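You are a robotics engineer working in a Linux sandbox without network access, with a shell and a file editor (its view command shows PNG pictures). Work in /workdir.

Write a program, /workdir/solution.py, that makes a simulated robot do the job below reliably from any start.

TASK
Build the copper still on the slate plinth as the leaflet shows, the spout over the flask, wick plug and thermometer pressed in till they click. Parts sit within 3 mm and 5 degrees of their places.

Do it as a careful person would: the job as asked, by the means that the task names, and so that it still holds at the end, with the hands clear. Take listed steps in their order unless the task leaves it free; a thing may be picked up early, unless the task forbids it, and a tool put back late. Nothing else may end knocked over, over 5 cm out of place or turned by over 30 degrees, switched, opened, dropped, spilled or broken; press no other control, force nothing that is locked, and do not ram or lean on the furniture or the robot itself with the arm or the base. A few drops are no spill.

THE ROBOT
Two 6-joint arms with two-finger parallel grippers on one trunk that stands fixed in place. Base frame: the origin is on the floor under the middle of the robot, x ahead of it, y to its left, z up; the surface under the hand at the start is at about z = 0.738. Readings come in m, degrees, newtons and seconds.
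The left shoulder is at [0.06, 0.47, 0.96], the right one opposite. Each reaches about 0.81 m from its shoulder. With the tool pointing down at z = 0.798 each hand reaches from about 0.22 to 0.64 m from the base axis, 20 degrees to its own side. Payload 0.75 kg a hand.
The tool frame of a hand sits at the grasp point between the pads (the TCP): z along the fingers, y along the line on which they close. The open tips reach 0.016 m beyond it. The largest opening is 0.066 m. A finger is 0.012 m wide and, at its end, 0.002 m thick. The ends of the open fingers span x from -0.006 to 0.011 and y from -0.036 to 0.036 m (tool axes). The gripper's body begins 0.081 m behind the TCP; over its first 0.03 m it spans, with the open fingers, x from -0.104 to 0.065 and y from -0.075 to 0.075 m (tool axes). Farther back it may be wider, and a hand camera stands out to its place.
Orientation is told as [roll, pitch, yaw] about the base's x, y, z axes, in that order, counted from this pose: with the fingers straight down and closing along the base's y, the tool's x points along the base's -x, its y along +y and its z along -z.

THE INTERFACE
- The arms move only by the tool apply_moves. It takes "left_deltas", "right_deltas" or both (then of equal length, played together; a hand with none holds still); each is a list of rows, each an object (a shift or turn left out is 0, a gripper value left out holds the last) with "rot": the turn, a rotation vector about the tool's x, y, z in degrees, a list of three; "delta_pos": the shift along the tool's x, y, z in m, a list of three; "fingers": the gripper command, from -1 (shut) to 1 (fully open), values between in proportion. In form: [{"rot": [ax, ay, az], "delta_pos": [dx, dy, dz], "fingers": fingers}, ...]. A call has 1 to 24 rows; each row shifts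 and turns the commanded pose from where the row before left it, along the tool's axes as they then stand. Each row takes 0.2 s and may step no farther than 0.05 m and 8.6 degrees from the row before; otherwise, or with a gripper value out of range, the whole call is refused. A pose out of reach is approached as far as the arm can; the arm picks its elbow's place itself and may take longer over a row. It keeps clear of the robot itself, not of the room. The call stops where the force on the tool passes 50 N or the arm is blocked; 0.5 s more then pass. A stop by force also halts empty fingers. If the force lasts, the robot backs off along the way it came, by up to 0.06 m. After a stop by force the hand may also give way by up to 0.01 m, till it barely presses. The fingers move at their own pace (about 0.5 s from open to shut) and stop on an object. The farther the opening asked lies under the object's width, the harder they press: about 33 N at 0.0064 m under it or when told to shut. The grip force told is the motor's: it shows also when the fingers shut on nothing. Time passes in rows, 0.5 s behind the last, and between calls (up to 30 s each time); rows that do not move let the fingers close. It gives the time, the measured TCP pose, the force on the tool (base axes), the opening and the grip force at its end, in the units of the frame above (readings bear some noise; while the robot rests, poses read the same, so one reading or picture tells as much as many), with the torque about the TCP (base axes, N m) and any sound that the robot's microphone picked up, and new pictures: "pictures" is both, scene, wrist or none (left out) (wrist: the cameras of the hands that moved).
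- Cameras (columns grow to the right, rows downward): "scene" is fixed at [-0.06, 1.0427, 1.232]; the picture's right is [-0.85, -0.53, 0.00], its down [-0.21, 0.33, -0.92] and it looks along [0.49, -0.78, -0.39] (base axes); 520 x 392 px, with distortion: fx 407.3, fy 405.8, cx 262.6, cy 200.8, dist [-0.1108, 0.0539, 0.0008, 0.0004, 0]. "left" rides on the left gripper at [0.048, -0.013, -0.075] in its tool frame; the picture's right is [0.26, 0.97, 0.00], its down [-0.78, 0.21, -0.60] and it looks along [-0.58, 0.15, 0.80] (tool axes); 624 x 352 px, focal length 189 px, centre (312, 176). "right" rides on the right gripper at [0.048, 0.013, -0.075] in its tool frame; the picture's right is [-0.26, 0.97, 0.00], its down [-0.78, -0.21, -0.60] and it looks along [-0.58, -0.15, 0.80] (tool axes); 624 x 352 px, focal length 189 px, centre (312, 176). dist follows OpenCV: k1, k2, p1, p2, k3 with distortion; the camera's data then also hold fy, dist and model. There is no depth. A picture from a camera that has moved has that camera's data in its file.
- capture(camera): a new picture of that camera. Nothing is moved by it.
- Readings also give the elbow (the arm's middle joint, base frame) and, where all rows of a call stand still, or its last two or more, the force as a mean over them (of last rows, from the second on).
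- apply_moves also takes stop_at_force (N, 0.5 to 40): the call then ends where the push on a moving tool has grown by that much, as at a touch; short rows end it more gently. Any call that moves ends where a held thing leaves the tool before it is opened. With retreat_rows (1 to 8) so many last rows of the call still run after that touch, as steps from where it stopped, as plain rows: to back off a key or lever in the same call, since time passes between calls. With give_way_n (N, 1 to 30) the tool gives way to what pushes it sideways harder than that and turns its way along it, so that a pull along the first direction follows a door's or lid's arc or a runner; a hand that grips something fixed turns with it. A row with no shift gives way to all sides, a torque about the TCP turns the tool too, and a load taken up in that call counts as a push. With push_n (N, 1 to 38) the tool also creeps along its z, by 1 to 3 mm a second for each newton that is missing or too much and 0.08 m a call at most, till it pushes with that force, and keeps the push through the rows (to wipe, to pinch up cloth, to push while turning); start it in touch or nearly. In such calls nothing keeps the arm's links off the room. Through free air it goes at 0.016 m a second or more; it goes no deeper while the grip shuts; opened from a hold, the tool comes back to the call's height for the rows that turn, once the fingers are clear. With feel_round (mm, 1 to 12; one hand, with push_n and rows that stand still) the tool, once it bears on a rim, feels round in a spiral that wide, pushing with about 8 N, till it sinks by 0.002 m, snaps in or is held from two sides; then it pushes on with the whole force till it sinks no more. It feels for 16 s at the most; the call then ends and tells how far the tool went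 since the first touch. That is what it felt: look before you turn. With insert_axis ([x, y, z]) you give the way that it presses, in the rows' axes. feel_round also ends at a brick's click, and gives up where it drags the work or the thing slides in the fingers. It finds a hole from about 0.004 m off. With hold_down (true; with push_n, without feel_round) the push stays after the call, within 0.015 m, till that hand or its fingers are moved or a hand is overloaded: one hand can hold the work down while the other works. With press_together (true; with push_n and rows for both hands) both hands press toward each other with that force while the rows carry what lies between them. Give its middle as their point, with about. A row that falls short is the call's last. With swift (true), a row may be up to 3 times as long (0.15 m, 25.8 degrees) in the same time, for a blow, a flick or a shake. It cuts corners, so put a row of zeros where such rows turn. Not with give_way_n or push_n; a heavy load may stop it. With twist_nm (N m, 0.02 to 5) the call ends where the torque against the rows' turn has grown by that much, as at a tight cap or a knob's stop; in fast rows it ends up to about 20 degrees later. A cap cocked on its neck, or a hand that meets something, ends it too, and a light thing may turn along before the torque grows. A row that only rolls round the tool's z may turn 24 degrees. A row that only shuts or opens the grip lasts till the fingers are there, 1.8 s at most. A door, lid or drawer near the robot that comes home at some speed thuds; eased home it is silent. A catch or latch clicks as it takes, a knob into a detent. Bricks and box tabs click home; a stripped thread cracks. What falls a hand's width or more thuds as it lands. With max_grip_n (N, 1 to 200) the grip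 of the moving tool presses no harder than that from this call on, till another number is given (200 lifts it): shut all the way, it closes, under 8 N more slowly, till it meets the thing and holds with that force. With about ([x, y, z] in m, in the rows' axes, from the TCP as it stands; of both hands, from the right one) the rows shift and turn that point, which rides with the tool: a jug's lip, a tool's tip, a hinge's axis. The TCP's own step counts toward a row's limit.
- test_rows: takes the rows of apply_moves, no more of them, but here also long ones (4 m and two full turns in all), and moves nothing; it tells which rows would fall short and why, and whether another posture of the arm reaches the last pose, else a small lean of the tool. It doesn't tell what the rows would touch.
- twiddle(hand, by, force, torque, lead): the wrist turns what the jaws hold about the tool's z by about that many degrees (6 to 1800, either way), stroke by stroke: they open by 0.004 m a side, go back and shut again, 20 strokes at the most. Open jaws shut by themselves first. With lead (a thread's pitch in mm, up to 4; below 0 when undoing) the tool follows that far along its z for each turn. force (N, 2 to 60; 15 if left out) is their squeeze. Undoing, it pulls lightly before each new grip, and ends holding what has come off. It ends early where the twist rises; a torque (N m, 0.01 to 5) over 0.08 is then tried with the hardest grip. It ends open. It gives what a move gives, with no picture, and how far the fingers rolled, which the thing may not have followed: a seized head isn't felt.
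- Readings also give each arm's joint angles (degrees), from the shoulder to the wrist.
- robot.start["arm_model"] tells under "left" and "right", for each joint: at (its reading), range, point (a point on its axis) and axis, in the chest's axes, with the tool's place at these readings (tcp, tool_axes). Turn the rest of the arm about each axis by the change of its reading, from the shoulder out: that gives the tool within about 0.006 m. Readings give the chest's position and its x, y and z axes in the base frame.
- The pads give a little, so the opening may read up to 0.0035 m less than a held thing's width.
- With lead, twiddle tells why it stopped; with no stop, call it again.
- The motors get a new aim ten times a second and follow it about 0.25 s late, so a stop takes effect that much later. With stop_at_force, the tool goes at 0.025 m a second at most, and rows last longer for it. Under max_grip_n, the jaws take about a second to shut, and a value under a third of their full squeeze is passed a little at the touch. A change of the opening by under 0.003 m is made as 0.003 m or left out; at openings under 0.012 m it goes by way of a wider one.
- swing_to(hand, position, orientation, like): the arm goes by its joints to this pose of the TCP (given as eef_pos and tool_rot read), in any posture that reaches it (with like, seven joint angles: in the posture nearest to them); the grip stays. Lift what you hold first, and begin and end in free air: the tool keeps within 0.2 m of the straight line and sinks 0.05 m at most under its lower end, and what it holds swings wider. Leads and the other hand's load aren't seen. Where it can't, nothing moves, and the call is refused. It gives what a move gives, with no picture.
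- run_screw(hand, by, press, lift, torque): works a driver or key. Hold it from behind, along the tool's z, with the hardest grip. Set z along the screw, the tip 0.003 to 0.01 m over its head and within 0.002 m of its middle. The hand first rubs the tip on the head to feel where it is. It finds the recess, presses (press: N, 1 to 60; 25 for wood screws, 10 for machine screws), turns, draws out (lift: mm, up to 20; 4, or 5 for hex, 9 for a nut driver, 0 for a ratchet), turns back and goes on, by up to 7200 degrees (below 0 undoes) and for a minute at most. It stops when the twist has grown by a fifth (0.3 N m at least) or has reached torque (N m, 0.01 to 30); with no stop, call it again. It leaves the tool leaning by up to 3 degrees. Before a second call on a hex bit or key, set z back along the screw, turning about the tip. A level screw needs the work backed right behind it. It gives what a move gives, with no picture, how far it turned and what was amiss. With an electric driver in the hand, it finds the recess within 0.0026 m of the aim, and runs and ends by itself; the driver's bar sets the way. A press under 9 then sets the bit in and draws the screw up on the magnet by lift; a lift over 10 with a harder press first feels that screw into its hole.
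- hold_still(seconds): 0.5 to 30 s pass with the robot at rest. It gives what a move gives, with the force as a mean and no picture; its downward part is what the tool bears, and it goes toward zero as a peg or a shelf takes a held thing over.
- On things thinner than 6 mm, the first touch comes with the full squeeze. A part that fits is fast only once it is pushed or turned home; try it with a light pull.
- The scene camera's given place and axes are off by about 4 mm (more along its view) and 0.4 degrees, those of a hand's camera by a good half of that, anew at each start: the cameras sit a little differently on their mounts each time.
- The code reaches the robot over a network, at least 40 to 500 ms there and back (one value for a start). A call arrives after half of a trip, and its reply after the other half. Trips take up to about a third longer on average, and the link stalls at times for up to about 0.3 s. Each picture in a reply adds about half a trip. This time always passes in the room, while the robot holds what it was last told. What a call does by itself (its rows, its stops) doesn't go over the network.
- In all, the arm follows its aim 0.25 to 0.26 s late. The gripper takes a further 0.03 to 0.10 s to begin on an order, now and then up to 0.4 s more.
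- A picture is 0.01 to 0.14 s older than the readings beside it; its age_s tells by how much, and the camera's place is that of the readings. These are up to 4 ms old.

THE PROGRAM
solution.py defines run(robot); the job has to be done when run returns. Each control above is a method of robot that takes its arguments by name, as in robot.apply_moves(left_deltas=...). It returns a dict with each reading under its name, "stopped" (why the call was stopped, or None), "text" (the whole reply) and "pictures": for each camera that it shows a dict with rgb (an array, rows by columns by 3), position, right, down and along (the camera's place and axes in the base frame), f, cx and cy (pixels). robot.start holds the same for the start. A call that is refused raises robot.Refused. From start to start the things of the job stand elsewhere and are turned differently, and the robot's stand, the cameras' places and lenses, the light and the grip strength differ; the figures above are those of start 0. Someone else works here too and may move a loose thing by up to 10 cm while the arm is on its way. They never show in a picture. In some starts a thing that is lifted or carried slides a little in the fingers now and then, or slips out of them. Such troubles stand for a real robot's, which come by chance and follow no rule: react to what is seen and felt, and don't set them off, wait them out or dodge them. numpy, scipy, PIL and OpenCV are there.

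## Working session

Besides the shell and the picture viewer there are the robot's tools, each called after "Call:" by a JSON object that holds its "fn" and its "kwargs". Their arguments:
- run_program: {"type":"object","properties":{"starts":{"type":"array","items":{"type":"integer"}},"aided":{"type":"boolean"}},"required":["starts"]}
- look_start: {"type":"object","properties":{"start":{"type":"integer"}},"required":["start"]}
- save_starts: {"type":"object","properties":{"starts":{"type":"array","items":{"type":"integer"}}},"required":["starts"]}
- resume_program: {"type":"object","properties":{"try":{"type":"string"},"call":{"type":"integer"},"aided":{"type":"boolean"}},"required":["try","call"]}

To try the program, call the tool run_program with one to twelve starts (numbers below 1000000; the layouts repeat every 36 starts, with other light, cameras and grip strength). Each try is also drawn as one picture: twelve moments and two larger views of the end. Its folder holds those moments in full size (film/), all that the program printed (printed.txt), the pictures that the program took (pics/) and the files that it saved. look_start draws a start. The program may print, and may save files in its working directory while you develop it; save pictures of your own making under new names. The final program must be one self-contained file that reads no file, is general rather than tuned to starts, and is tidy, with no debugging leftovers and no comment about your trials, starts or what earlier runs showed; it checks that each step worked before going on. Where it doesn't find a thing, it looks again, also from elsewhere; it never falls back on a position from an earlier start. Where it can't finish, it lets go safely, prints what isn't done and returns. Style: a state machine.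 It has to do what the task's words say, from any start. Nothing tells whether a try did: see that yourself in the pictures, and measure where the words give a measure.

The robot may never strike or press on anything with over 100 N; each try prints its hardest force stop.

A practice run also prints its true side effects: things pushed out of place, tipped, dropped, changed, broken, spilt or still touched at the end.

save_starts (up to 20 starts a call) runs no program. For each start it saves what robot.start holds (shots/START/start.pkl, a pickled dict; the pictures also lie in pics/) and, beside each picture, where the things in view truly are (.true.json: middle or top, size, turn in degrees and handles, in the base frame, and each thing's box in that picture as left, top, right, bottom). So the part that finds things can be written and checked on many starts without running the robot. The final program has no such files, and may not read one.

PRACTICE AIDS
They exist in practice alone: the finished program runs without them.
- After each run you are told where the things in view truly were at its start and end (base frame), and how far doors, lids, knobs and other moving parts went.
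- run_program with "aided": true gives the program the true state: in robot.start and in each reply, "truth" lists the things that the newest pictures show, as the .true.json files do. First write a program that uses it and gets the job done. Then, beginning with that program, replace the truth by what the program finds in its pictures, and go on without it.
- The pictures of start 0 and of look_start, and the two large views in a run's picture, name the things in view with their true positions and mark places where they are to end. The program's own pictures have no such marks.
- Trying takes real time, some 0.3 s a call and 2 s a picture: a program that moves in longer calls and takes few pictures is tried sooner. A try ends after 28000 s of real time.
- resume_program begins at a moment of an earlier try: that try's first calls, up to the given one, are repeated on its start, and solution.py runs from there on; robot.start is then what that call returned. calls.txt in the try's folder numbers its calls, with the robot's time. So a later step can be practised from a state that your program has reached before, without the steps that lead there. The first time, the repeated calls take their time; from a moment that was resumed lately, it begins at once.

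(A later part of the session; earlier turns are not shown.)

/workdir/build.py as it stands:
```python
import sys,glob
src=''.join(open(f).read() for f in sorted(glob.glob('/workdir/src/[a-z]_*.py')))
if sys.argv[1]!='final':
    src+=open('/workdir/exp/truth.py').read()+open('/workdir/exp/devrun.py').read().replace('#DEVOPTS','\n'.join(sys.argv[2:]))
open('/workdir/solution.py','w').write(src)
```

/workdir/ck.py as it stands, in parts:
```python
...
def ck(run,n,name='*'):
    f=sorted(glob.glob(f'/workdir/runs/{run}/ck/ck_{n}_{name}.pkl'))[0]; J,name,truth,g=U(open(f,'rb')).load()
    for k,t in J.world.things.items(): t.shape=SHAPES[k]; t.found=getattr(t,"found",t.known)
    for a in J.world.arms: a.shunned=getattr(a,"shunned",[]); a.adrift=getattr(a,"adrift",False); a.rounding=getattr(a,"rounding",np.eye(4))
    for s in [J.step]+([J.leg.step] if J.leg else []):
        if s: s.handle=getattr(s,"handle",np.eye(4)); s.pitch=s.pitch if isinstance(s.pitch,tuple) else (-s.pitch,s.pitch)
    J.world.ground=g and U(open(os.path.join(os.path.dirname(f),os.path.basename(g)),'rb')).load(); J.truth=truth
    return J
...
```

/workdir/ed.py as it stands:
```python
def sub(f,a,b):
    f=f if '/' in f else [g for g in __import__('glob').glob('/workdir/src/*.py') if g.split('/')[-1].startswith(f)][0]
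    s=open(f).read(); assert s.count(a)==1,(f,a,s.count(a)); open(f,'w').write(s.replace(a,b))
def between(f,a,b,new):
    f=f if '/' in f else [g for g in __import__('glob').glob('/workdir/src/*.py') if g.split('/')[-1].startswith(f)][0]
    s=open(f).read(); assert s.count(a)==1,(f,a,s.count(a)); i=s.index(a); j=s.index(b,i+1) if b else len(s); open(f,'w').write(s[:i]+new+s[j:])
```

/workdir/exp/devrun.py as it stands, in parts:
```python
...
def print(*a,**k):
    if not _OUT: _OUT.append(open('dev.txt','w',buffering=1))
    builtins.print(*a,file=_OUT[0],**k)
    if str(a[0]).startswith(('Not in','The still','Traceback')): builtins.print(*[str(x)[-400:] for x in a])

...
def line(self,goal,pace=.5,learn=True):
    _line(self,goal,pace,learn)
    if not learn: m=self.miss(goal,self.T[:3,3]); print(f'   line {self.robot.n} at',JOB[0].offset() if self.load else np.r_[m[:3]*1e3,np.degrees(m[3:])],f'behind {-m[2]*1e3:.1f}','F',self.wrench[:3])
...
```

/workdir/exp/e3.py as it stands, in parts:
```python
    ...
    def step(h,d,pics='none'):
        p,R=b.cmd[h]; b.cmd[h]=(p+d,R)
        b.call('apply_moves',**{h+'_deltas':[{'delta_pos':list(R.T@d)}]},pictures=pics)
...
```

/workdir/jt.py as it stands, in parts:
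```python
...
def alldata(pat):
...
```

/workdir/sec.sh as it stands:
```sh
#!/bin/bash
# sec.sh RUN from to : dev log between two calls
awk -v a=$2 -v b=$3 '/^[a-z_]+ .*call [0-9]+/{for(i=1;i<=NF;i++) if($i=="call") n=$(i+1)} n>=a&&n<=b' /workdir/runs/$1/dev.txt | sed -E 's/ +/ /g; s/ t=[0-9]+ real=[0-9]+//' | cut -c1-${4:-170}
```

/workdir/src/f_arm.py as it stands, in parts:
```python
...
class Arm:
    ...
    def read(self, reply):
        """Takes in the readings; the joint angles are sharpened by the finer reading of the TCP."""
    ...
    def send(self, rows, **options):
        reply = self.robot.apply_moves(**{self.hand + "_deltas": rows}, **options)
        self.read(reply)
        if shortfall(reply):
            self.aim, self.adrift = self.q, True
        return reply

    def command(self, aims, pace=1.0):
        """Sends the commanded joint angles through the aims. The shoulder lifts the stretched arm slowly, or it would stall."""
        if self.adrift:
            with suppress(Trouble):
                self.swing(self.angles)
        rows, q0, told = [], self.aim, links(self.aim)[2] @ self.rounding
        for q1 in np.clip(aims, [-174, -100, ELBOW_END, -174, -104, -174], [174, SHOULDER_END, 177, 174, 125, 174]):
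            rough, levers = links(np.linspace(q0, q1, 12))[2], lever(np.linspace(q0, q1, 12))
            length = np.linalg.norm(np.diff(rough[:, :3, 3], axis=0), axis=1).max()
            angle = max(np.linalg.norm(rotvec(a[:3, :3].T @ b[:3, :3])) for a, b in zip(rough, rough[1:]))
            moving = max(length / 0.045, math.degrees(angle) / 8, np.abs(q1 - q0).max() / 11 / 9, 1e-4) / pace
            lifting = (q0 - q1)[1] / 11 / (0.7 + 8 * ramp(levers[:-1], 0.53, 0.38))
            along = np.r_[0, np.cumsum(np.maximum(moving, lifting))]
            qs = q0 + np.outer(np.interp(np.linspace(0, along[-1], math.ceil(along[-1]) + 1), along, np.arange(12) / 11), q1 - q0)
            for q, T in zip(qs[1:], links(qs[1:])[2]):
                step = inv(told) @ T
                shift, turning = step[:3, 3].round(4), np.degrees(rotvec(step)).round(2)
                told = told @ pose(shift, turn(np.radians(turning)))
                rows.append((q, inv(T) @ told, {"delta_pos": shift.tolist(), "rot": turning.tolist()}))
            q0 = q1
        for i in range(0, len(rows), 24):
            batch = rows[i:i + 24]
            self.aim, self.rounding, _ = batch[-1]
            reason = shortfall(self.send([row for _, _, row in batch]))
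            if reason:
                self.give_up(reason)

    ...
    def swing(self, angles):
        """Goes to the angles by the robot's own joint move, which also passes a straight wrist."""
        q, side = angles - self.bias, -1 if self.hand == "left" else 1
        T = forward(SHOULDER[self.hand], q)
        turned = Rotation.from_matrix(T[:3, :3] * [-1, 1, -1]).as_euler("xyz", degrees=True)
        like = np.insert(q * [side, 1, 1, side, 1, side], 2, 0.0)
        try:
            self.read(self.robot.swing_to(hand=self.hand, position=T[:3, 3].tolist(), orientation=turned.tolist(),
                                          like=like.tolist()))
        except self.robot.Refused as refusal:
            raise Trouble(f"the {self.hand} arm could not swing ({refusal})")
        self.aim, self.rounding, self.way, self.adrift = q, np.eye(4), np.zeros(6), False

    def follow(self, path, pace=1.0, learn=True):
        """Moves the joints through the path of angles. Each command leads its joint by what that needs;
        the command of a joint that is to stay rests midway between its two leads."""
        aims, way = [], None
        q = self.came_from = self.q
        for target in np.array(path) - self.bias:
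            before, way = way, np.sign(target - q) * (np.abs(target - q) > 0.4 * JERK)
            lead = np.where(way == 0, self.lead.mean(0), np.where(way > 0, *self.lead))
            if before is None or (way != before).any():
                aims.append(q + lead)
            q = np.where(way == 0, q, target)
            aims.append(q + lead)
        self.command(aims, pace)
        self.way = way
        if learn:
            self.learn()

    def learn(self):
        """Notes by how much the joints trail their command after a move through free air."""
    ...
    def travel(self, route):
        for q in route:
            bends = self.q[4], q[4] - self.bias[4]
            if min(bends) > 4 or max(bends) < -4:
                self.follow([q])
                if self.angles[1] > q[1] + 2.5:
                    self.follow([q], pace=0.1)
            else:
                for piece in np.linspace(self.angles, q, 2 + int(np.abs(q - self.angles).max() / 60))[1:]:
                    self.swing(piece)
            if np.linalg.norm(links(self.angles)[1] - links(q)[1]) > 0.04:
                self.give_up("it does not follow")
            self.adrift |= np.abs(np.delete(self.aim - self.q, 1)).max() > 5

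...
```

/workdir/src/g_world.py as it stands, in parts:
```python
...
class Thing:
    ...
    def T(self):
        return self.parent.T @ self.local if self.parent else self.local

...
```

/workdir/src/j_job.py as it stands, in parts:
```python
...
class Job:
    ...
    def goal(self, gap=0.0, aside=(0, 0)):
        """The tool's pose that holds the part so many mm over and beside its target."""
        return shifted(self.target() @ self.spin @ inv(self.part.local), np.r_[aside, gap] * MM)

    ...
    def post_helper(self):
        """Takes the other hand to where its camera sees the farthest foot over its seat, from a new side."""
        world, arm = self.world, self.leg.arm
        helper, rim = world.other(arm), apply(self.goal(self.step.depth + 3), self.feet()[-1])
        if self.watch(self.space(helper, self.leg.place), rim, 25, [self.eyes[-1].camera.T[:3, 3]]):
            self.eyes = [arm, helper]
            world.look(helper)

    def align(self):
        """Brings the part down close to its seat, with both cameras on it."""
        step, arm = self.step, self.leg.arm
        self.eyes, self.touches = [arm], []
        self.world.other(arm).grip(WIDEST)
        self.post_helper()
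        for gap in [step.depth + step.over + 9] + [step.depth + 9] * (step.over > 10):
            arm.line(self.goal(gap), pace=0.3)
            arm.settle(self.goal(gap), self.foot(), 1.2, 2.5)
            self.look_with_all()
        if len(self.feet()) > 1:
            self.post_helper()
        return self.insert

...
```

```bash
cd /workdir && sed -i 's/s.pitch=s.pitch if isinstance(s.pitch,tuple) else (-s.pitch,s.pitch)/s.pitch=s.pitch if isinstance(s.pitch,tuple) else (-s.pitch,s.pitch)/' ck.py && cat > z.py <<'E'
from jt import *
D=alldata('08[01]_*')+alldata('07[78]_*')+alldata('06[05]_*')
pickle.dump(D,open('/tmp/D.pkl','wb'))
np.set_printoptions(precision=1,suppress=True)
free=('survey','carry','approach','align','poise','inspect')
for lo,hi in((15,22),(22,26),(26,30),(30,34),(34,40),(40,50),(50,70),(70,130)):
  for sg in(-1,1):
    X=np.array([d for run,h,n,s,p,q,d,t,x,mv in D if lo<=q[2]<hi and s in free and mv[2]*sg>3])
    Y=np.array([d for run,h,n,s,p,q,d,t,x,mv in D if lo<=q[2]<hi and s in free and 3>mv[2]*sg>0.2])
    print(lo,hi,sg,len(X),np.percentile(X[:,2],[2,10,50,90,98]) if len(X) else '','|',len(Y),np.percentile(Y[:,2],[2,10,50,90,98]) if len(Y) else '')
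for run,h,n,s,p,q,d,t,x,mv in D:
    if s in free and np.abs(np.delete(d,1)).max()>3 and np.abs(mv).max()>.3: print(run[9:],h,n,s,p,q.round(),d)
E
python z.py | head -70
```

```text
15 22 -1 3 [-0.9 -0.5  1.6  6.2  7.1] | 7 [-3.6 -2.2  0.2  1.9  2. ]
15 22 1 4 [-3.5 -3.  -1.   0.6  1. ] | 9 [-4.6 -3.9 -1.1  0.1  0.4]
22 26 -1 4 [-1.  -0.7  0.1  0.9  1.1] | 4 [-1.4 -1.1  0.2  0.9  1. ]
22 26 1 1 [0.2 0.2 0.2 0.2 0.2] | 2 [-1.4 -1.1 -0.   1.1  1.3]
26 30 -1 12 [-5.2 -3.  -1.9  0.1  3.8] | 14 [-3.1 -2.6 -0.   0.9  1.5]
26 30 1 1 [2. 2. 2. 2. 2.] | 6 [-1.2 -1.  -0.5  0.3  0.3]
30 34 -1 39 [-2.6 -2.  -0.7  2.   3.7] | 20 [-2.1 -1.2 -0.2  2.4  2.8]
30 34 1 9 [-1.2 -0.9  0.3  0.8  0.9] | 6 [-1.8 -1.6 -0.3  1.   1.9]
34 40 -1 120 [-3.1 -2.2 -0.8  0.8  1.7] | 115 [-2.1 -1.3 -0.4  0.6  1.6]
34 40 1 40 [-1.6 -0.8 -0.1  1.4  2. ] | 58 [-1.4 -1.  -0.3  1.2  2.2]
40 50 -1 346 [-2.9 -2.2 -1.   0.   0.8] | 345 [-2.3 -1.4 -0.6  0.1  1.2]
40 50 1 209 [-1.  -0.7 -0.   0.7  1.4] | 241 [-1.3 -0.9 -0.3  0.5  1.3]
50 70 -1 742 [-2.4 -1.8 -1.  -0.1  0.5] | 364 [-1.9 -1.4 -0.7 -0.1  0.5]
50 70 1 645 [-0.9 -0.5  0.   0.6  1.1] | 320 [-1.2 -0.6 -0.1  0.5  1. ]
70 130 -1 1023 [-2.  -1.6 -0.9 -0.4  0.2] | 498 [-1.6 -1.2 -0.8 -0.3  0.3]
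70 130 1 1588 [-0.6 -0.3  0.1  0.5  0.9] | 791 [-0.8 -0.5 -0.   0.4  0.7]
259 r 1012 carry pipe [  54.   32.   28.  -27.  101. -134.] [ 0.2 -0.7 -3.2 -0.6  1.  -0.3]
311 r 876 carry thermometer [64. 48. 28. -2. 51.  1.] [-0.2  1.8 -5.8  0.3  2.3 -0.4]
314 l 578 carry column [-58.  46.  36.   2. 100.  -2.] [ 0.2  1.  -3.9 -0.   1.7  0.2]
314 l 579 carry column [-58.  46.  36.   2. 100.  -2.] [ 0.2  0.9 -3.6 -0.   1.6  0.2]
317 l 631 align stove [-31.  54.  56. -55.  56. 100.] [ 0.2  0.5 -3.2  0.2  0.1 -0.4]
317 l 898 align dome [-35.  55.  44. -69.  56.   1.] [ 0.7  0.5 -3.2  0.   0.1 -0.2]
317 r 454 carry stove [40. 40. 63.  2. 65. -2.] [-5.7  1.3 -5.1 -0.   2.4 -0.2]
317 r 845 approach dome [ -4. -47. 126.   6.  69.  -7.] [ 3.7  0.5 -0.5 -3.1  0.2  4. ]
317 r 873 approach dome [ -5. -47. 126.   6.  69.  -7.] [ 4.1  0.7 -0.6 -3.6  0.2  4.3]
317 r 1005 carry coil [ 19.  39.  42.  24.  68. -41.] [-0.2  1.8 -3.5 -0.8  1.2  0.7]
317 r 1006 carry coil [ 18.  39.  42.  24.  68. -41.] [ 0.1  1.5 -3.  -0.8  1.   0.7]
320 r 868 carry sieve [ 35.  48.  37.  12.  64. -28.] [ 0.7 -1.2 -4.1 -0.4  1.3  0.7]
230 l 676 carry dome [ -55.   40.   31.  -20.   69. -150.] [-0.1 -4.9  3.7 -0.2 -2.1  0.1]
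230 l 677 carry dome [ -55.   53.   26.  -20.   61. -147.] [-0.4 -3.2  4.8 -0.9 -2.7  0.9]
230 r 58 inspect call [ 23.  59.  17. -30. 108.  21.] [-0.2 -4.8  7.3  0.4 -3.4  2. ]
268 l 555 align column [-48.  64.  19.   8.  53. -13.] [ 0.   1.1 -3.6 -0.1  2.1 -0.3]
268 l 556 align column [-48.  63.  20.   8.  53. -13.] [ 0.2  2.2 -4.8 -0.7  3.1  0.3]
268 l 557 align column [-48.  63.  20.   8.  54. -13.] [ 0.1  2.9 -3.9 -0.6  2.7 -0. ]
268 l 560 align column [-48.  63.  19.   8.  54. -13.] [ 0.1  1.5 -3.7 -0.7  2.1 -0.4]
268 l 562 align column [-48.  67.  11.   7.  57. -12.] [ 0.1  0.   4.1 -0.4 -0.8 -0.9]
268 l 568 align column [-48.  68.  12.   8.  55. -15.] [-0.4 -1.9  3.4  0.3 -1.8 -0.8]
268 l 569 align column [-49.  68.  12.   9.  55. -15.] [-0.4 -0.4  3.4  0.1 -0.4 -1.3]
268 l 570 align column [-49.  68.  11.   9.  55. -15.] [-0.2 -0.6  4.  -0.  -0.9 -1.5]
273 l 1110 align coil [-29.  54.  48. -75.  58.  10.] [ 0.3  1.2 -3.9  0.1  0.3 -1.1]
216 r 230 approach wick [ 33.  18. 103.  97.  -3. -97.] [-0.1 -1.9 -0.2  8.  -0.2 -7.7]
221 r 637 carry cooler [  46.   51.   30.  -13.   90. -129.] [-0.3  0.2 -3.1  0.1  1.1 -0.4]
224 r 53 inspect call [35. 52. 42. -4. 79. -2.] [-0.2  0.6 -3.2 -0.2  1.4 -0.1]
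225 r 663 carry dome [41. 38. 42. -4. 75.  0.] [ 0.5  0.6 -3.3 -0.1  1.4  0.3]
225 r 890 carry thermometer [  47.   37.   38.  -22.   78. -144.] [-0.1  0.8 -3.3 -0.   0.7 -0.6]
226 l 991 carry thermometer [-54.  49.  33.  17.  72. 153.] [-0.1 -4.5  3.9 -0.2 -2.5 -0.8]
```

```bash
cd /workdir && cat > e.py <<'E'
from ed import *
sub('f_',"""                self.swing(self.angles)
""","""                self.swing(self.angles + self.lead.mean(0) * [0, 1, 0, 0, 0, 0])
""")
sub('f_',"""        if learn:
            self.learn()
""","""        if learn and not self.strays():
            self.learn()

    def strays(self):
        \"\"\"Whether a joint is farther from its command than its friction accounts for.\"\"\"
        return np.abs(np.delete(self.aim - self.q, 1)).max() > 4.2
""")
sub('f_',"self.adrift |= np.abs(np.delete(self.aim - self.q, 1)).max() > 5","self.adrift |= self.strays()")
sub('j_',"""        self.post_helper()
        for gap in""","""        self.post_helper()
        arm.line(self.goal(step.depth + step.over + 18), pace=0.3)
        for gap in""")
E
python e.py; ./sec.sh 081_start317 438 458 200 | grep -v "travel l"; ./sec.sh 081_start317 511 526 200| grep -v "travel l"; ./sec.sh 081_start320 92 109 200; ./sec.sh 081_start320 154 174 200;  ./sec.sh 081_start320 654 667 200
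```

```text
choose stove call 438
approach stove call 438 right onto=plinth risk=0 cost=2.4 q=[59. 40. 82. -0. 46. 0.]
 travel r 1 -> [59. 35. 82. -0. 51. 1.] off [ 0.4 -0.6 1. -0.1 -0.6 0.5]
 look 443 r 0.2s stov(0.58,504,1) stov(0.58,505,0) plin(0.68,368,2) | err vs plin [-0.2 3.6 0.9] tilt 0.1/[0]
poise stove call 443
 look 445 r 0.2s stov(0.55,542,1) stov(0.55,544,1) plin(0.72,317,2) | err vs plin [-0.2 3.5 0.9] tilt 0.1/[0]
 settle 1x [-0.3 -0.4 1.4] [0.6 0. 0.3]
 look 447 r 0.2s stov(0.55,543,1) stov(0.55,543,1) plin(0.72,320,2) | err vs plin [-0.2 3.5 1. ] tilt 0.1/[0]
grasp stove call 447
 settle 1x [-0. 0.4 -0.7] [ 0.3 0. -0. ]
lift stove call 450
 look 452 r 0.2s stov(0.48,457,1) stov(0.48,457,0) plin(0.68,351,2) | err vs plin [-0.7 2.5 0.9] tilt 0.8/[1]
carry stove call 452
 STOPPED 454 stopped in row 6 (right hand): the held thing left the tool; the commanded pose is now the measured one []
TROUBLE 454 carry the right arm fell short (stopped in row 6 (right hand): the held thing left the tool; the commanded pose is now the measured one)
recover stove call 454
survey stove call 458
 travel r 1 -> [ 1. -47. 125. -0. 69. 1.] off [ 0.7 -1.8 0.3 -0.2 -0.7 0.7]
 travel r 1 -> [ 9. -28. 135. 0. 73. -5.] off [ 0.1 -0.3 0. 0.1 -0.1 0.6]
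 travel r 1 -> [ 8. -1. 110. 0. 72. -7.] off [-0.9 -0.1 0.9 0.1 -0.2 -0.9]
 travel r 1 -> [ 8. 17. 85. 0. 68. -7.] off [-0.7 0.4 -0. 0.2 0. -0.8]
 travel r 1 -> [30. 28. 70. -0. 68. 15.] off [ 0.2 0.2 -0.4 -0.3 0.3 -0.1]
 travel r 1 -> [45. 37. 58. 0. 58. 30.] off [ 0.1 -0.2 0.7 0.3 -0.1 -0. ]
 travel r 1 -> [55. 34. 61. 0. 74. 40.] off [-0.3 1.5 -0.6 0. -0.1 -0.2]
 travel r 1 -> [39. 15. 89. 0. 76. 24.] off [-0.6 0.2 0.2 0.2 -0.4 -0.6]
 travel r 1 -> [64. 21. 79. -0. 74. 49.] off [ 0.1 -0.2 -0.2 -0.1 0.3 -0.1]
 travel r 1 -> [ 57. 2. 105. 0. 72. 42.] off [-0.1 -0.3 -0. 0.1 -0.1 0.2]
 travel r 1 -> [ 41. -16. 124. 0. 71. 25.] off [-0.3 -0.1 -0.1 0. 0.1 -0.6]
 travel r 1 -> [ 1. -46. 125. -0. 70. 1.] off [ 0.5 -0.5 -0. -0.1 0.2 0.6]
search stove call 511
 find stove YES *0mm 41,15@47,-3t0*1mm 11,6@48,-9t0 42,57@47,-3t90*0mm 15,13@68,9t180 4s
 review 23 []
search stove call 511
choose stove call 511
approach stove call 511 right onto=table risk=0 cost=7.5 q=[47. 58. 52. -7. 61. 72.]
 travel r 1 -> [47. 54. 49. -7. 69. 71.] off [-0. 1.4 -0.5 0.1 0.4 0.2]
 look 514 r 0.2s plin(0.55,415,1) stov(0.56,299,3) stov(0.56,292,1) | err vs plin [-36.1 -15.1 0.1] tilt 90.4/[90]
poise stove call 514
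 look 516 r 0.2s plin(0.48,329,1) stov(0.54,309,1) stov(0.54,311,0) | err vs plin [-36.1 -15.1 0.1] tilt 90.4/[90]
 settle 1x [-0.5 0.1 2.1] [ 0. -0.1 0. ]
 look 518 r 0.2s plin(0.56,404,2) stov(0.54,290,1) stov(0.54,292,1) | err vs plin [-36.1 -15.1 0.1] tilt 90.3/[90]
grasp stove call 518
 settle 1x [0.7 0.4 0.7] [-0.3 0.2 -0.1]
lift stove call 521
 STOPPED 522 stopped in row 14 (right hand): the held thing left the tool; the commanded pose is now the measured one []
TROUBLE 522 lift the right arm fell short (stopped in row 14 (right hand): the held thing left the tool; the commanded pose is now the measured one)
recover stove call 522
 STOPPED 523 stopped (right hand): the held thing left the tool; the commanded pose is now the measured one []
survey stove call 526
 travel r 1 -> [ -2. -47. 125. 3. 70. -3.] off [-2.5 -2.1 0.5 2.7 -0. -2.9]
 travel r 1 -> [ 10. -29. 135. -1. 72. -5.] off [ 1.2 -0.8 -0.1 -1. -0.8 0.7]
 travel r 1 -> [ 9. -1. 110. -1. 71. -6.] off [ 0.4 0. 0.7 -0.5 -0.6 0.4]
 travel r 1 -> [ 9. 17. 85. -0. 67. -6.] off [ 0.5 0.1 -0.2 -0.1 0.1 0.7]
 travel r 1 -> [31. 27. 69. -0. 68. 16.] off [ 0.8 0. -0.9 -0.4 0.6 1.3]
 travel r 1 -> [46. 37. 56. -1. 59. 31.] off [ 0.8 0.4 -0.6 -0.8 1. 0.7]
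 travel r 1 -> [55. 33. 61. -1. 74. 40.] off [-0.1 0.6 -0.5 -0.8 -0.4 0.4]
 travel r 1 -> [40. 14. 88. 0. 77. 25.] off [-0.1 -0.2 -0.4 0.2 -0.1 0. ]
 travel r 1 -> [64. 21. 80. -2. 74. 49.] off [ 0.1 -0.2 0.7 -1.5 -0.2 0.1]
 travel r 1 -> [ 57. 2. 105. -0. 72. 42.] off [-0.1 -0.6 0.4 -0.2 -0.6 -0.1]
 travel r 1 -> [ 40. -16. 125. 1. 70. 25.] off [-0.6 -0.3 0.3 0.6 -0.5 -0.9]
 travel r 1 -> [ -3. -45. 125. 2. 70. -3.] off [-2.9 -0.4 -0.2 2.4 0. -2.9]
choose plinth call 92
approach plinth call 92 left onto=table risk=0 cost=2.8 q=[-53. 62. 51. -17. 34. 27.]
 travel l 2 -> [-53. 59. 51. -16. 36. 26.] off [ 0. -0.2 -0. 0.1 -0.1 -0. ]
 look 96 l 0.3s plin(0.53,957,1) plin(0.53,950,0) | err vs plin [0. 0. 0.] tilt 0.0/[0]
tow plinth call 96
 look 98 l 0.2s plin(0.52,895,1) tilt 0.0/[0]
 settle 2x [ 0.4 -0.3 0.2] [-0.1 -0.2 0.1]
 sink 103 True -101.0,-39.0,28.7(F0.0) -101.2,-39.2,28.2(o0.22 F0.9) -102.0,-38.3,25.0(o0.27 F3.3) -101.8,-38.5,24.9(o0.48 F3.8)
 STOPPED 106 stopped in row 14 (left hand): the held thing left the tool; the commanded pose is now the measured one []
TROUBLE 106 tow the left arm fell short (stopped in row 14 (left hand): the held thing left the tool; the commanded pose is now the measured one)
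recover plinth call 106
survey plinth call 109
 travel l 1 -> [ -9. -28. 135. -0. 71. 6.] off [ 0.2 -1.7 0.1 -0.2 -0.4 0. ]
 travel l 1 -> [ -9. 0. 109. 0. 70. 6.] off [ 0. -0.6 0.5 0. -0.5 -0.1]
 travel l 1 -> [-9. 19. 85. 0. 67. 6.] off [-0. 0.6 -0.4 0.1 0.2 0.1]
 travel l 1 -> [-31. 29. 69. 0. 68. -15.] off [-0.4 -0.1 0.1 0.1 0.6 -0.1]
 travel l 1 -> [-45. 38. 56. -0. 58. -30.] off [-0.1 -0.1 0.3 -0.1 0.1 -0.2]
 travel l 1 -> [-55. 34. 61. 0. 73. -40.] off [ 0. 0.9 0.4 0.1 -0.7 0. ]
 travel l 1 -> [-39. 16. 88. -0. 76. -25.] off [ 0.3 -0. -0.7 -0. 0.3 -0.1]
 travel l 1 -> [-64. 23. 78. 0. 74. -49.] off [-0.3 0.6 -1. 0. 0.7 -0.2]
 travel l 1 -> [-56. 4. 104. 0. 71. -41.] off [ 0.3 -0.3 -0.2 0. 0.1 -0. ]
 travel l 1 -> [-41. -14. 125. 0. 69. -26.] off [-0.3 -0.5 0.7 0. -0.4 0.1]
 travel l 1 -> [ 1. -46. 125. -0. 70. 1.] off [ 0.8 -0.7 0.3 -0.1 0.5 0.5]
 travel r 1 -> [ 10. -27. 136. -0. 71. -5.] off [-0.1 0.3 -0.2 -0.1 0.2 0.3]
 travel r 1 -> [ 9. 0. 109. -0. 70. -6.] off [-0.1 0.1 -1.1 -0.1 0.5 0.1]
 travel r 1 -> [ 9. 18. 86. 0. 66. -6.] off [-0.1 0.4 -1. 0.1 0.9 -0.4]
 travel r 1 -> [31. 28. 71. -0. 66. 15.] off [ 0.2 0.2 0. -0.3 -0.1 -0. ]
 travel r 1 -> [45. 38. 58. 0. 56. 30.] off [-0.1 -0.2 0.6 0.1 -0.2 -0.1]
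 travel r 1 -> [55. 35. 62. 0. 73. 40.] off [-0.1 1.4 0.1 0. -0. -0.1]
 travel r 1 -> [40. 16. 89. -0. 75. 26.] off [ 0.3 0.4 -0.5 -0.1 0.5 0.5]
 travel r 1 -> [64. 22. 80. -0. 72. 49.] off [-0.2 -0. 0.4 -0.1 -0.2 -0.3]
 travel r 1 -> [ 57. 4. 106. -0. 70. 42.] off [-0.2 -0.4 0.1 -0. -0.2 -0.5]
 travel r 1 -> [ 41. -15. 126. -0. 68. 26.] off [-0.4 -0.5 -0. -0. -0.2 -0.5]
 travel r 1 -> [ 1. -46. 125. -0. 70. 1.] off [ 0.8 -0.8 0.3 -0.3 0. 0.7]
calibrate plinth call 154
review plinth call 154
 review 20 []
search plinth call 154
 find plinth YES *1mm 36,53@54,-5t0*1mm 16,25@48,-8t0 17,14@63,6t0 5s
 review 20 []
search plinth call 154
choose plinth call 154
approach plinth call 154 left onto=table risk=0 cost=2.6 q=[-53. 60. 54. -20. 33. 32.]
 travel l 1 -> [-53. 58. 54. -19. 36. 31.] off [-0.6 0.1 -0.4 0.5 0.9 -0.6]
 look 157 l 0.3s plin(0.53,941,3) plin(0.53,941,0) | err vs plin [0. 0. 0.] tilt 0.0/[0]
tow plinth call 157
 look 159 l 0.2s plin(0.51,892,1) tilt 0.0/[0]
 settle 1x [-0.8 0.3 -1.6] [ 0.2 0.5 -0.2]
 sink 164 True -101.0,-36.4,30.5(F1.3) -102.4,-34.9,25.1(o-0.15 F1.9) -102.0,-35.4,25.0(o0.15 F2.7) -101.9,-35.6,24.9(o0.36 F4.6) -101.5,-35.8,24.9(o0.51 F5.8)
 line 167 at [-4.3 2.4 -0.2 0.5 0.1 -0.8] behind 0.2 F [ 6.3 -7.5 2. ]
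 look 168 l 0.3s plin(0.46,771,2) plin(0.46,770,1) tilt 0.0/[0]
 line 169 at [-7. 1.3 -0.3 0.5 0.3 -1.2] behind 0.3 F [ 5.8 -7.5 0.9]
 look 170 l 0.3s plin(0.46,789,1) plin(0.46,789,1) tilt 0.0/[0]
 STOPPED 171 stopped in row 12 (left hand): the held thing left the tool; the commanded pose is now the measured one []
TROUBLE 171 tow the left arm fell short (stopped in row 12 (left hand): the held thing left the tool; the commanded pose is now the measured one)
recover plinth call 171
survey plinth call 174
 travel l 1 -> [-10. -27. 135. -0. 71. 6.] off [-0.3 -1.3 -0.1 -0.4 -0.1 -0.1]
 travel l 1 -> [ -9. 0. 110. 0. 70. 6.] off [-0.1 -0.3 0.7 0.2 -0.2 -0.1]
 travel l 1 -> [-9. 19. 85. -0. 66. 6.] off [ 0.2 0.4 0.1 -0. -0.1 0.3]
 travel l 1 -> [-30. 29. 69. -0. 67. -15.] off [-0.2 0.3 -0.4 -0.1 0.3 0.1]
 travel l 1 -> [-45. 39. 55. -0. 58. -30.] off [-0. 0.6 -0.8 -0. 0.5 0.1]
 travel l 1 -> [-54. 35. 61. -0. 73. -39.] off [ 0.1 1.3 -0.3 -0. -0.2 0.2]
 travel l 1 -> [-39. 16. 88. -0. 76. -25.] off [ 0.3 -0.3 0.1 -0.1 -0.2 -0.1]
 travel l 1 -> [-64. 21. 81. -0. 72. -49.] off [ 0.2 -0.5 1.2 -0.1 -0.4 0.1]
 travel l 1 -> [-56. 4. 104. -0. 71. -41.] off [ 0. -0.1 -0.5 -0.1 0.1 -0.2]
 travel l 1 -> [-41. -15. 125. -0. 69. -26.] off [-0.3 -0.7 0.1 -0.1 0.4 -0. ]
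 travel l 1 -> [ -1. -46. 125. 1. 71. -1.] off [-0.8 -1.3 -0.2 0.8 0.5 -0.9]
 travel r 1 -> [ 10. -27. 137. 0. 70. -5.] off [-0.2 0.1 0.6 0.4 -0.3 -0.1]
 travel r 1 -> [ 9. 0. 110. 0. 69. -6.] off [-0.4 -0.1 0.2 0.5 -0.4 -0.5]
 travel r 1 -> [ 9. 18. 87. 0. 66. -6.] off [-0.1 -0.1 0.1 0.1 0.4 0.2]
 travel r 1 -> [31. 28. 71. 0. 66. 16.] off [ 0.3 0.2 0.1 0.1 -0.1 0.2]
 travel r 1 -> [45. 38. 57. 0. 56. 30.] off [-0. 0.2 -0.1 0.3 -0.1 -0.4]
 travel r 1 -> [55. 35. 63. 0. 73. 40.] off [-0.2 1.4 0.4 0.1 -0.2 0.1]
 travel r 1 -> [39. 16. 90. 0. 75. 24.] off [-0.6 0. 0.1 0.2 -0.3 -0.5]
 travel r 1 -> [65. 22. 80. -0. 72. 50.] off [ 0.3 0.1 -0.6 -0.1 -0.1 0.6]
 travel r 1 -> [ 57. 4. 106. 0. 70. 42.] off [ 0.1 -0.2 -0.1 0.1 -0.5 0.2]
 travel r 1 -> [ 41. -15. 126. -0. 68. 26.] off [ 0. -0.7 0.4 -0.3 -0.4 -0.1]
 travel r 1 -> [ -0. -46. 126. -0. 70. 0.] off [-0.1 -0.8 0.7 -0.2 0.3 0.1]
release wick call 654
check wick call 657
 look 658 r 0.1s burn(0.53,91,1) wick(0.29,70,2) | err vs burn [-1. -0.1 -2.3] tilt 0.1/[2]
 look 659 l 0.1s burn(0.66,99,2) wick(0.39,76,4) | err vs burn [-0.9 -0.2 0. ] tilt 0.1/[2]
 true seat wick [2] [-1. -0.2 0. ] pl [-1.1 -0.4 0.5] est [-0.8 0. 0.2]
push_home wick call 659
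 travel l 1 -> [ 1. -45. 125. -1. 70. 1.] off [ 1.1 -0.5 0. -0.5 -0.2 1.1]
 travel r 2 -> [ 42. 56. 48. -16. 50. -147.] off [ 0.1 -0.2 -0.8 0.1 0.7 0.3]
 look 666 r 0.1s burn(0.62,88,1) wick(0.24,71,1) | err vs burn [-0.9 -0.2 0. ] tilt 0.1/[2]
TROUBLE 666 push_home the wick is not where it was
recover wick call 666
survey wick call 667
 travel r 1 -> [ 1. -47. 125. -1. 70. 1.] off [ 0.9 -1.6 0.1 -1.1 -0.2 1. ]
 travel l 1 -> [-10. -27. 135. 0. 71. 6.] off [-0.3 -0.3 -0.4 0.3 0.3 -0. ]
 travel l 1 -> [ -9. 1. 109. -0. 70. 6.] off [ 0. 0.4 0.3 -0.3 -0.2 -0.1]
 travel l 1 -> [-9. 18. 86. 0. 66. 7.] off [ 0.2 -0.2 0.5 0.3 -0.1 0.5]
 travel l 1 -> [-30. 29. 69. -0. 67. -16.] off [-0.3 -0. 0.1 -0.3 0.2 -0.8]
 travel l 1 -> [-45. 39. 55. 0. 58. -30.] off [-0.3 0.6 -1. 0.3 0.8 -0.2]
 travel l 1 -> [-55. 35. 61. -0. 73. -40.] off [-0.1 1.8 -0.2 -0. -0.5 -0. ]
 travel l 1 -> [-39. 16. 88. -0. 76. -25.] off [ 0.2 -0. -0.1 -0. -0.2 -0.1]
 travel l 1 -> [-64. 22. 81. -0. 72. -49.] off [-0.4 -0.3 1.1 -0.1 -0.8 -0.4]
 travel l 1 -> [-56. 3. 105. -0. 71. -41.] off [ 0.3 -0.7 0.2 -0.2 -0. 0.3]
 travel l 1 -> [-40. -15. 125. 0. 69. -25.] off [ 0.4 -0.6 0.2 0.1 -0.1 0.6]
 travel l 1 -> [ -0. -46. 125. -0. 71. 0.] off [-0. -1.1 -0.2 -0. 0.6 0.1]
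 travel r 1 -> [ 9. -27. 136. 0. 70. -6.] off [-0.2 -0. 0. 0.4 -0.5 -0.3]
 travel r 1 -> [ 8. -0. 110. 0. 69. -6.] off [-0.6 -0.4 0.6 0.3 -0.7 -0.3]
 travel r 1 -> [ 9. 18. 86. 0. 66. -6.] off [-0.2 -0. 0.2 0.2 0.2 -0.2]
 travel r 1 -> [30. 29. 71. 0. 66. 15.] off [ 0.3 0.2 0.1 0.2 -0.1 -0.3]
 travel r 1 -> [45. 38. 56. 0. 57. 30.] off [ 0.1 0.3 -0.8 0.2 0.2 -0.1]
 travel r 1 -> [54. 34. 62. 0. 73. 39.] off [-0.4 1.2 0.1 0.2 -0.3 -0.5]
 travel r 1 -> [39. 15. 89. -0. 75. 25.] off [-1. -0.1 0. -0.1 0.1 -0.1]
 travel r 1 -> [64. 21. 80. 1. 72. 49.] off [ 0.1 -0.2 0.3 0.6 -0.4 -0.1]
 travel r 1 -> [ 57. 4. 104. -0. 71. 42.] off [ 0.3 0.1 -0.9 -0. 0.3 0.4]
 travel r 1 -> [ 41. -15. 126. -0. 69. 26.] off [ 0.1 -0.8 0.7 -0.1 -0.1 -0.2]
 travel r 1 -> [ 1. -46. 125. -1. 71. 1.] off [ 0.9 -0.6 -0.1 -0.7 0.9 1. ]
```

```bash
cd /workdir && grep -n "def shortfall" -A8 src/f_arm.py; cat > e.py <<'E'
from ed import *
sub('f_',"""            self.read(self.robot.swing_to(hand=self.hand, position=T[:3, 3].tolist(), orientation=turned.tolist(),
                                          like=like.tolist()))
""","""            reply = self.robot.swing_to(hand=self.hand, position=T[:3, 3].tolist(), orientation=turned.tolist(), like=like.tolist())
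""")
sub('f_',"""        self.aim, self.rounding, self.way, self.adrift = q, np.eye(4), np.zeros(6), False
""","""        self.read(reply)
        self.rounding, self.way, self.adrift = np.eye(4), np.zeros(6), bool(reply["stopped"])
        self.aim = self.q if self.adrift else q
""")
E
python e.py && python build.py dev && grep -h "STOPPED" runs/0[4-8]*/dev.txt | grep -v "in row" | cut -c1-160 | sort | uniq -c | sort -rn | head; cp -r src old/src_ctx19b
```

```text
86:def shortfall(reply):
87-    """Why a move has not got to its end, if it hasn't."""
88-    return reply["stopped"] or ("out of reach" if "out of reach" in reply["text"] else None)
89-
90-
91-class Trouble(Exception):
92-    """A step did not work."""
93-
94-
      1   STOPPED 523 stopped (right hand): the held thing left the tool; the commanded pose is now the measured one []
      1   STOPPED 381 None ["left hand out of reach, approached as far as the arm can: row 1 (row 1: the arm can't take that pose from this posture; short by 0.0 m and 
```

Call:
{"fn": "run_program", "kwargs": {"starts": [255,324,327,329,331], "aided": true}}

```text
start 255: the program ran to its end; ended at 1694 s after 958 calls; force stops 0; side effects: none; picture: runs/082_start255/film.png
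truly, at the start (base frame, m): slate plinth middle [0.627, -0.101, 0.748], turned 12.0 degrees; brass burner middle [0.564, 0.164, 0.749], turned 154.0 degrees; black stove ring middle [0.382, -0.036, 0.764], turned -109.0 degrees; copper boiler middle [0.486, 0.278, 0.775], turned 123.0 degrees; brass sieve middle [0.304, 0.08, 0.752], turned 146.0 degrees; copper column middle [0.443, 0.131, 0.76], turned -9.0 degrees; onion dome middle [0.325, 0.228, 0.767], turned 170.0 degrees; wooden pillar middle [0.378, -0.273, 0.776], turned -18.0 degrees; copper cooler middle [0.289, -0.425, 0.776], turned -119.0 degrees; cooling coil middle [0.387, -0.133, 0.782], turned 47.0 degrees; receiving flask middle [0.408, -0.371, 0.766], turned -174.0 degrees; swan neck pipe middle [0.569, -0.349, 0.788], turned -64.0 degrees; wick plug middle [0.55, -0.466, 0.752], turned 78.0 degrees; round thermometer middle [0.415, -0.486, 0.748], turned -60.0 degrees; pipe holder middle [0.546, -0.36, 0.768], turned -64.0 degrees
truly, at the end (base frame, m): slate plinth middle [0.588, -0.117, 0.748], turned -15.0 degrees; brass burner middle [0.505, -0.095, 0.769], turned 102.0 degrees; black stove ring middle [0.507, -0.095, 0.784], turned -122.0 degrees; copper boiler middle [0.507, -0.094, 0.845], turned 169.0 degrees; copper column middle [0.507, -0.094, 0.9], turned -77.0 degrees; onion dome middle [0.507, -0.094, 0.947], turned -119.0 degrees; wooden pillar middle [0.622, -0.126, 0.796], turned 65.0 degrees; copper cooler middle [0.644, -0.131, 0.87], turned -15.0 degrees; cooling coil middle [0.623, -0.124, 0.887], turned -13.0 degrees; receiving flask middle [0.692, -0.145, 0.786], turned 81.0 degrees; swan neck pipe middle [0.565, -0.108, 0.966], turned -15.0 degrees; round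 thermometer middle [0.508, -0.093, 1.008], turned 73.0 degrees; knurled spindle middle [0.433, 0.476, 0.785], turned -91.0 degrees; black hand wheel middle [0.348, 0.484, 0.751], turned -91.0 degrees; black thumb nut middle [0.349, 0.562, 0.752], turned -91.0 degrees; brass spacer middle [0.434, 0.551, 0.765], turned -91.0 degrees
The still is built.
VERDICT sieve 2.3 z0.0 t0 y0; coil 2.4 z0.8 t0 y0; pipe 2.9 z0.5 t0 y0; thermometer 2.9 z0.5 t0 y0;

start 324: the program ran to its end; ended at 1394 s after 903 calls; force stops 0; side effects: none; picture: runs/082_start324/film.png
truly, at the start (base frame, m): slate plinth middle [0.447, 0.114, 0.751], turned -83.0 degrees; brass burner middle [0.295, 0.131, 0.752], turned -52.0 degrees; black stove ring middle [0.443, 0.381, 0.767], turned 27.0 degrees; copper boiler middle [0.438, 0.53, 0.778], turned -123.0 degrees; brass sieve middle [0.538, 0.298, 0.755], turned -127.0 degrees; copper column middle [0.307, 0.298, 0.763], turned 91.0 degrees; onion dome middle [0.301, 0.399, 0.77], turned 26.0 degrees; wooden pillar middle [0.319, -0.113, 0.779], turned 178.0 degrees; copper cooler middle [0.266, 0.009, 0.779], turned 108.0 degrees; cooling coil middle [0.357, -0.198, 0.785], turned -99.0 degrees; receiving flask middle [0.436, -0.308, 0.769], turned 161.0 degrees; swan neck pipe middle [0.63, -0.15, 0.79], turned -77.0 degrees; wick plug middle [0.558, -0.162, 0.755], turned -29.0 degrees; round thermometer middle [0.613, -0.03, 0.751], turned -104.0 degrees; knurled spindle middle [0.342, 0.636, 0.788], turned -83.0 degrees; pipe holder middle [0.606, -0.157, 0.771], turned -77.0 degrees
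truly, at the end (base frame, m): slate plinth middle [0.446, 0.115, 0.751], turned -83.0 degrees; brass burner middle [0.437, 0.199, 0.772], turned -34.0 degrees; black stove ring middle [0.437, 0.199, 0.787], turned 4.0 degrees; copper boiler middle [0.437, 0.198, 0.848], turned -168.0 degrees; copper column middle [0.436, 0.199, 0.903], turned 90.0 degrees; onion dome middle [0.436, 0.199, 0.95], turned 8.0 degrees; wooden pillar middle [0.45, 0.079, 0.799], turned -161.0 degrees; copper cooler middle [0.453, 0.057, 0.873], turned -84.0 degrees; cooling coil middle [0.451, 0.079, 0.89], turned -148.0 degrees; receiving flask middle [0.459, 0.007, 0.789], turned -171.0 degrees; swan neck pipe middle [0.689, -0.087, 0.746], turned -73.0 degrees; round thermometer middle [0.613, -0.03, 0.751], turned -104.0 degrees; knurled spindle middle [0.342, 0.636, 0.788], turned -83.0 degrees; black hand wheel middle [0.256, 0.633, 0.754], turned -83.0 degrees; brass spacer middle [0.333, 0.71, 0.768], turned -83.0 degrees; black thumb nut middle [0.248, 0.711, 0.755], turned -83.0 degrees
Not in place: pipe, thermometer
VERDICT pipe 419.9 z-178.6 t94 y10; thermometer 289.9 z-259.5 t0 y-0;

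start 327: the program ran to its end; ended at 1516 s after 1018 calls; force stops 0; side effects: none; picture: runs/082_start327/film.png
truly, at the start (base frame, m): slate plinth middle [0.627, -0.101, 0.748], turned 12.0 degrees; brass burner middle [0.564, 0.164, 0.749], turned 154.0 degrees; black stove ring middle [0.382, -0.036, 0.764], turned -109.0 degrees; copper boiler middle [0.486, 0.278, 0.775], turned 123.0 degrees; brass sieve middle [0.304, 0.08, 0.752], turned 146.0 degrees; copper column middle [0.443, 0.131, 0.76], turned -9.0 degrees; onion dome middle [0.325, 0.228, 0.767], turned 170.0 degrees; wooden pillar middle [0.378, -0.273, 0.776], turned -18.0 degrees; copper cooler middle [0.289, -0.425, 0.776], turned -119.0 degrees; cooling coil middle [0.387, -0.133, 0.782], turned 47.0 degrees; receiving flask middle [0.408, -0.371, 0.766], turned -174.0 degrees; swan neck pipe middle [0.569, -0.349, 0.788], turned -64.0 degrees; wick plug middle [0.55, -0.466, 0.752], turned 78.0 degrees; round thermometer middle [0.415, -0.486, 0.748], turned -60.0 degrees; pipe holder middle [0.546, -0.36, 0.768], turned -64.0 degrees; knurled spindle middle [0.433, 0.476, 0.785], turned -91.0 degrees
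truly, at the end (base frame, m): slate plinth middle [0.593, -0.124, 0.748], turned -14.0 degrees; brass burner middle [0.51, -0.104, 0.769], turned 98.0 degrees; black stove ring middle [0.509, -0.104, 0.784], turned -124.0 degrees; copper boiler middle [0.509, -0.104, 0.845], turned 169.0 degrees; copper column middle [0.509, -0.103, 0.9], turned 42.0 degrees; onion dome middle [0.51, -0.103, 0.947], turned -111.0 degrees; wooden pillar middle [0.627, -0.132, 0.796], turned 64.0 degrees; copper cooler middle [0.648, -0.138, 0.87], turned -15.0 degrees; cooling coil middle [0.626, -0.133, 0.887], turned -15.0 degrees; receiving flask middle [0.697, -0.15, 0.786], turned 108.0 degrees; swan neck pipe middle [0.568, -0.117, 0.966], turned -14.0 degrees; round thermometer middle [0.511, -0.103, 1.008], turned 71.0 degrees; knurled spindle middle [0.433, 0.476, 0.785], turned -91.0 degrees; black hand wheel middle [0.348, 0.484, 0.751], turned -91.0 degrees; black thumb nut middle [0.349, 0.562, 0.752], turned -91.0 degrees; brass spacer middle [0.434, 0.551, 0.765], turned -91.0 degrees
The still is built.
VERDICT

start 329: the program ran to its end; ended at 1517 s after 929 calls; force stops 0; side effects: none; picture: runs/082_start329/film.png
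truly, at the start (base frame, m): slate plinth middle [0.516, -0.037, 0.762], turned -97.0 degrees; brass burner middle [0.357, 0.086, 0.762], turned -143.0 degrees; black stove ring middle [0.365, 0.232, 0.777], turned -30.0 degrees; copper boiler middle [0.518, 0.4, 0.788], turned -162.0 degrees; brass sieve middle [0.311, -0.05, 0.766], turned -84.0 degrees; copper column middle [0.287, 0.323, 0.773], turned -7.0 degrees; onion dome middle [0.347, 0.438, 0.78], turned 0.0 degrees; wooden pillar middle [0.261, -0.244, 0.789], turned 154.0 degrees; copper cooler middle [0.223, -0.357, 0.79], turned -93.0 degrees; cooling coil middle [0.394, -0.031, 0.795], turned -95.0 degrees; receiving flask middle [0.318, -0.326, 0.78], turned -164.0 degrees; swan neck pipe middle [0.457, -0.341, 0.801], turned -96.0 degrees; wick plug middle [0.585, -0.325, 0.758], turned 116.0 degrees; round thermometer middle [0.387, -0.454, 0.764], turned 174.0 degrees; pipe holder middle [0.432, -0.339, 0.781], turned -96.0 degrees
truly, at the end (base frame, m): slate plinth middle [0.518, -0.036, 0.762], turned -98.0 degrees; brass burner middle [0.529, 0.048, 0.782], turned -122.0 degrees; black stove ring middle [0.53, 0.048, 0.797], turned 16.0 degrees; copper boiler middle [0.531, 0.048, 0.858], turned 172.0 degrees; copper column middle [0.53, 0.048, 0.913], turned 79.0 degrees; onion dome middle [0.529, 0.048, 0.96], turned -149.0 degrees; wooden pillar middle [0.513, -0.071, 0.809], turned 147.0 degrees; copper cooler middle [0.509, -0.094, 0.884], turned -98.0 degrees; cooling coil middle [0.513, -0.071, 0.901], turned -106.0 degrees; receiving flask middle [0.504, -0.144, 0.8], turned -157.0 degrees; swan neck pipe middle [0.521, -0.01, 0.979], turned -98.0 degrees; round thermometer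 middle [0.529, 0.049, 1.021], turned -120.0 degrees; knurled spindle middle [0.377, 0.532, 0.799], turned -91.0 degrees; black hand wheel middle [0.292, 0.54, 0.764], turned -91.0 degrees; brass spacer middle [0.378, 0.607, 0.779], turned -91.0 degrees; peg board middle [0.334, 0.607, 0.774], turned -91.0 degrees
truly, parts that move: light switch rocker turns from -7 (shut) to 7 (open) degrees: 7 at the start, 7 to 7 on the way, 7 at the end
The still is built.
VERDICT

start 331: the program ran to its end; ended at 1673 s after 1154 calls; force stops 0; side effects: none; picture: runs/082_start331/film.png
truly, at the start (base frame, m): slate plinth middle [0.494, 0.022, 0.759], turned 86.0 degrees; brass burner middle [0.342, 0.085, 0.759], turned -8.0 degrees; black stove ring middle [0.636, 0.022, 0.774], turned -132.0 degrees; copper boiler middle [0.593, 0.241, 0.785], turned 78.0 degrees; brass sieve middle [0.386, 0.278, 0.763], turned -62.0 degrees; copper column middle [0.577, 0.359, 0.77], turned -59.0 degrees; onion dome middle [0.345, 0.376, 0.777], turned -41.0 degrees; wooden pillar middle [0.325, -0.017, 0.786], turned 133.0 degrees; copper cooler middle [0.321, -0.421, 0.787], turned -16.0 degrees; cooling coil middle [0.38, -0.26, 0.792], turned 60.0 degrees; receiving flask middle [0.617, -0.466, 0.776], turned 133.0 degrees; swan neck pipe middle [0.507, -0.338, 0.798], turned -94.0 degrees; wick plug middle [0.637, -0.259, 0.755], turned -176.0 degrees; round thermometer middle [0.598, -0.198, 0.759], turned 49.0 degrees; knurled spindle middle [0.508, 0.495, 0.796], turned -96.0 degrees; black hand wheel middle [0.424, 0.511, 0.761], turned -96.0 degrees
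truly, at the end (base frame, m): slate plinth middle [0.496, 0.024, 0.759], turned 86.0 degrees; brass burner middle [0.489, -0.061, 0.779], turned -29.0 degrees; black stove ring middle [0.489, -0.061, 0.794], turned -124.0 degrees; copper boiler middle [0.49, -0.061, 0.855], turned 43.0 degrees; copper column middle [0.49, -0.06, 0.91], turned -149.0 degrees; onion dome middle [0.49, -0.061, 0.957], turned -170.0 degrees; wooden pillar middle [0.498, 0.058, 0.806], turned 153.0 degrees; copper cooler middle [0.499, 0.081, 0.881], turned 85.0 degrees; cooling coil middle [0.497, 0.058, 0.897], turned 145.0 degrees; receiving flask middle [0.503, 0.132, 0.796], turned -147.0 degrees; swan neck pipe middle [0.493, -0.002, 0.976], turned 86.0 degrees; round thermometer middle [0.489, -0.061, 1.018], turned 67.0 degrees; black hand wheel middle [0.424, 0.511, 0.761], turned -96.0 degrees; knurled spindle middle [0.508, 0.495, 0.796], turned -96.0 degrees; black thumb nut middle [0.432, 0.589, 0.762], turned -96.0 degrees; peg board middle [0.471, 0.575, 0.771], turned -96.0 degrees
truly, parts that move: light switch rocker turns from -7 (shut) to 7 (open) degrees: 7 at the start, 7 to 7 on the way, 7 at the end
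The still is built.
VERDICT
```

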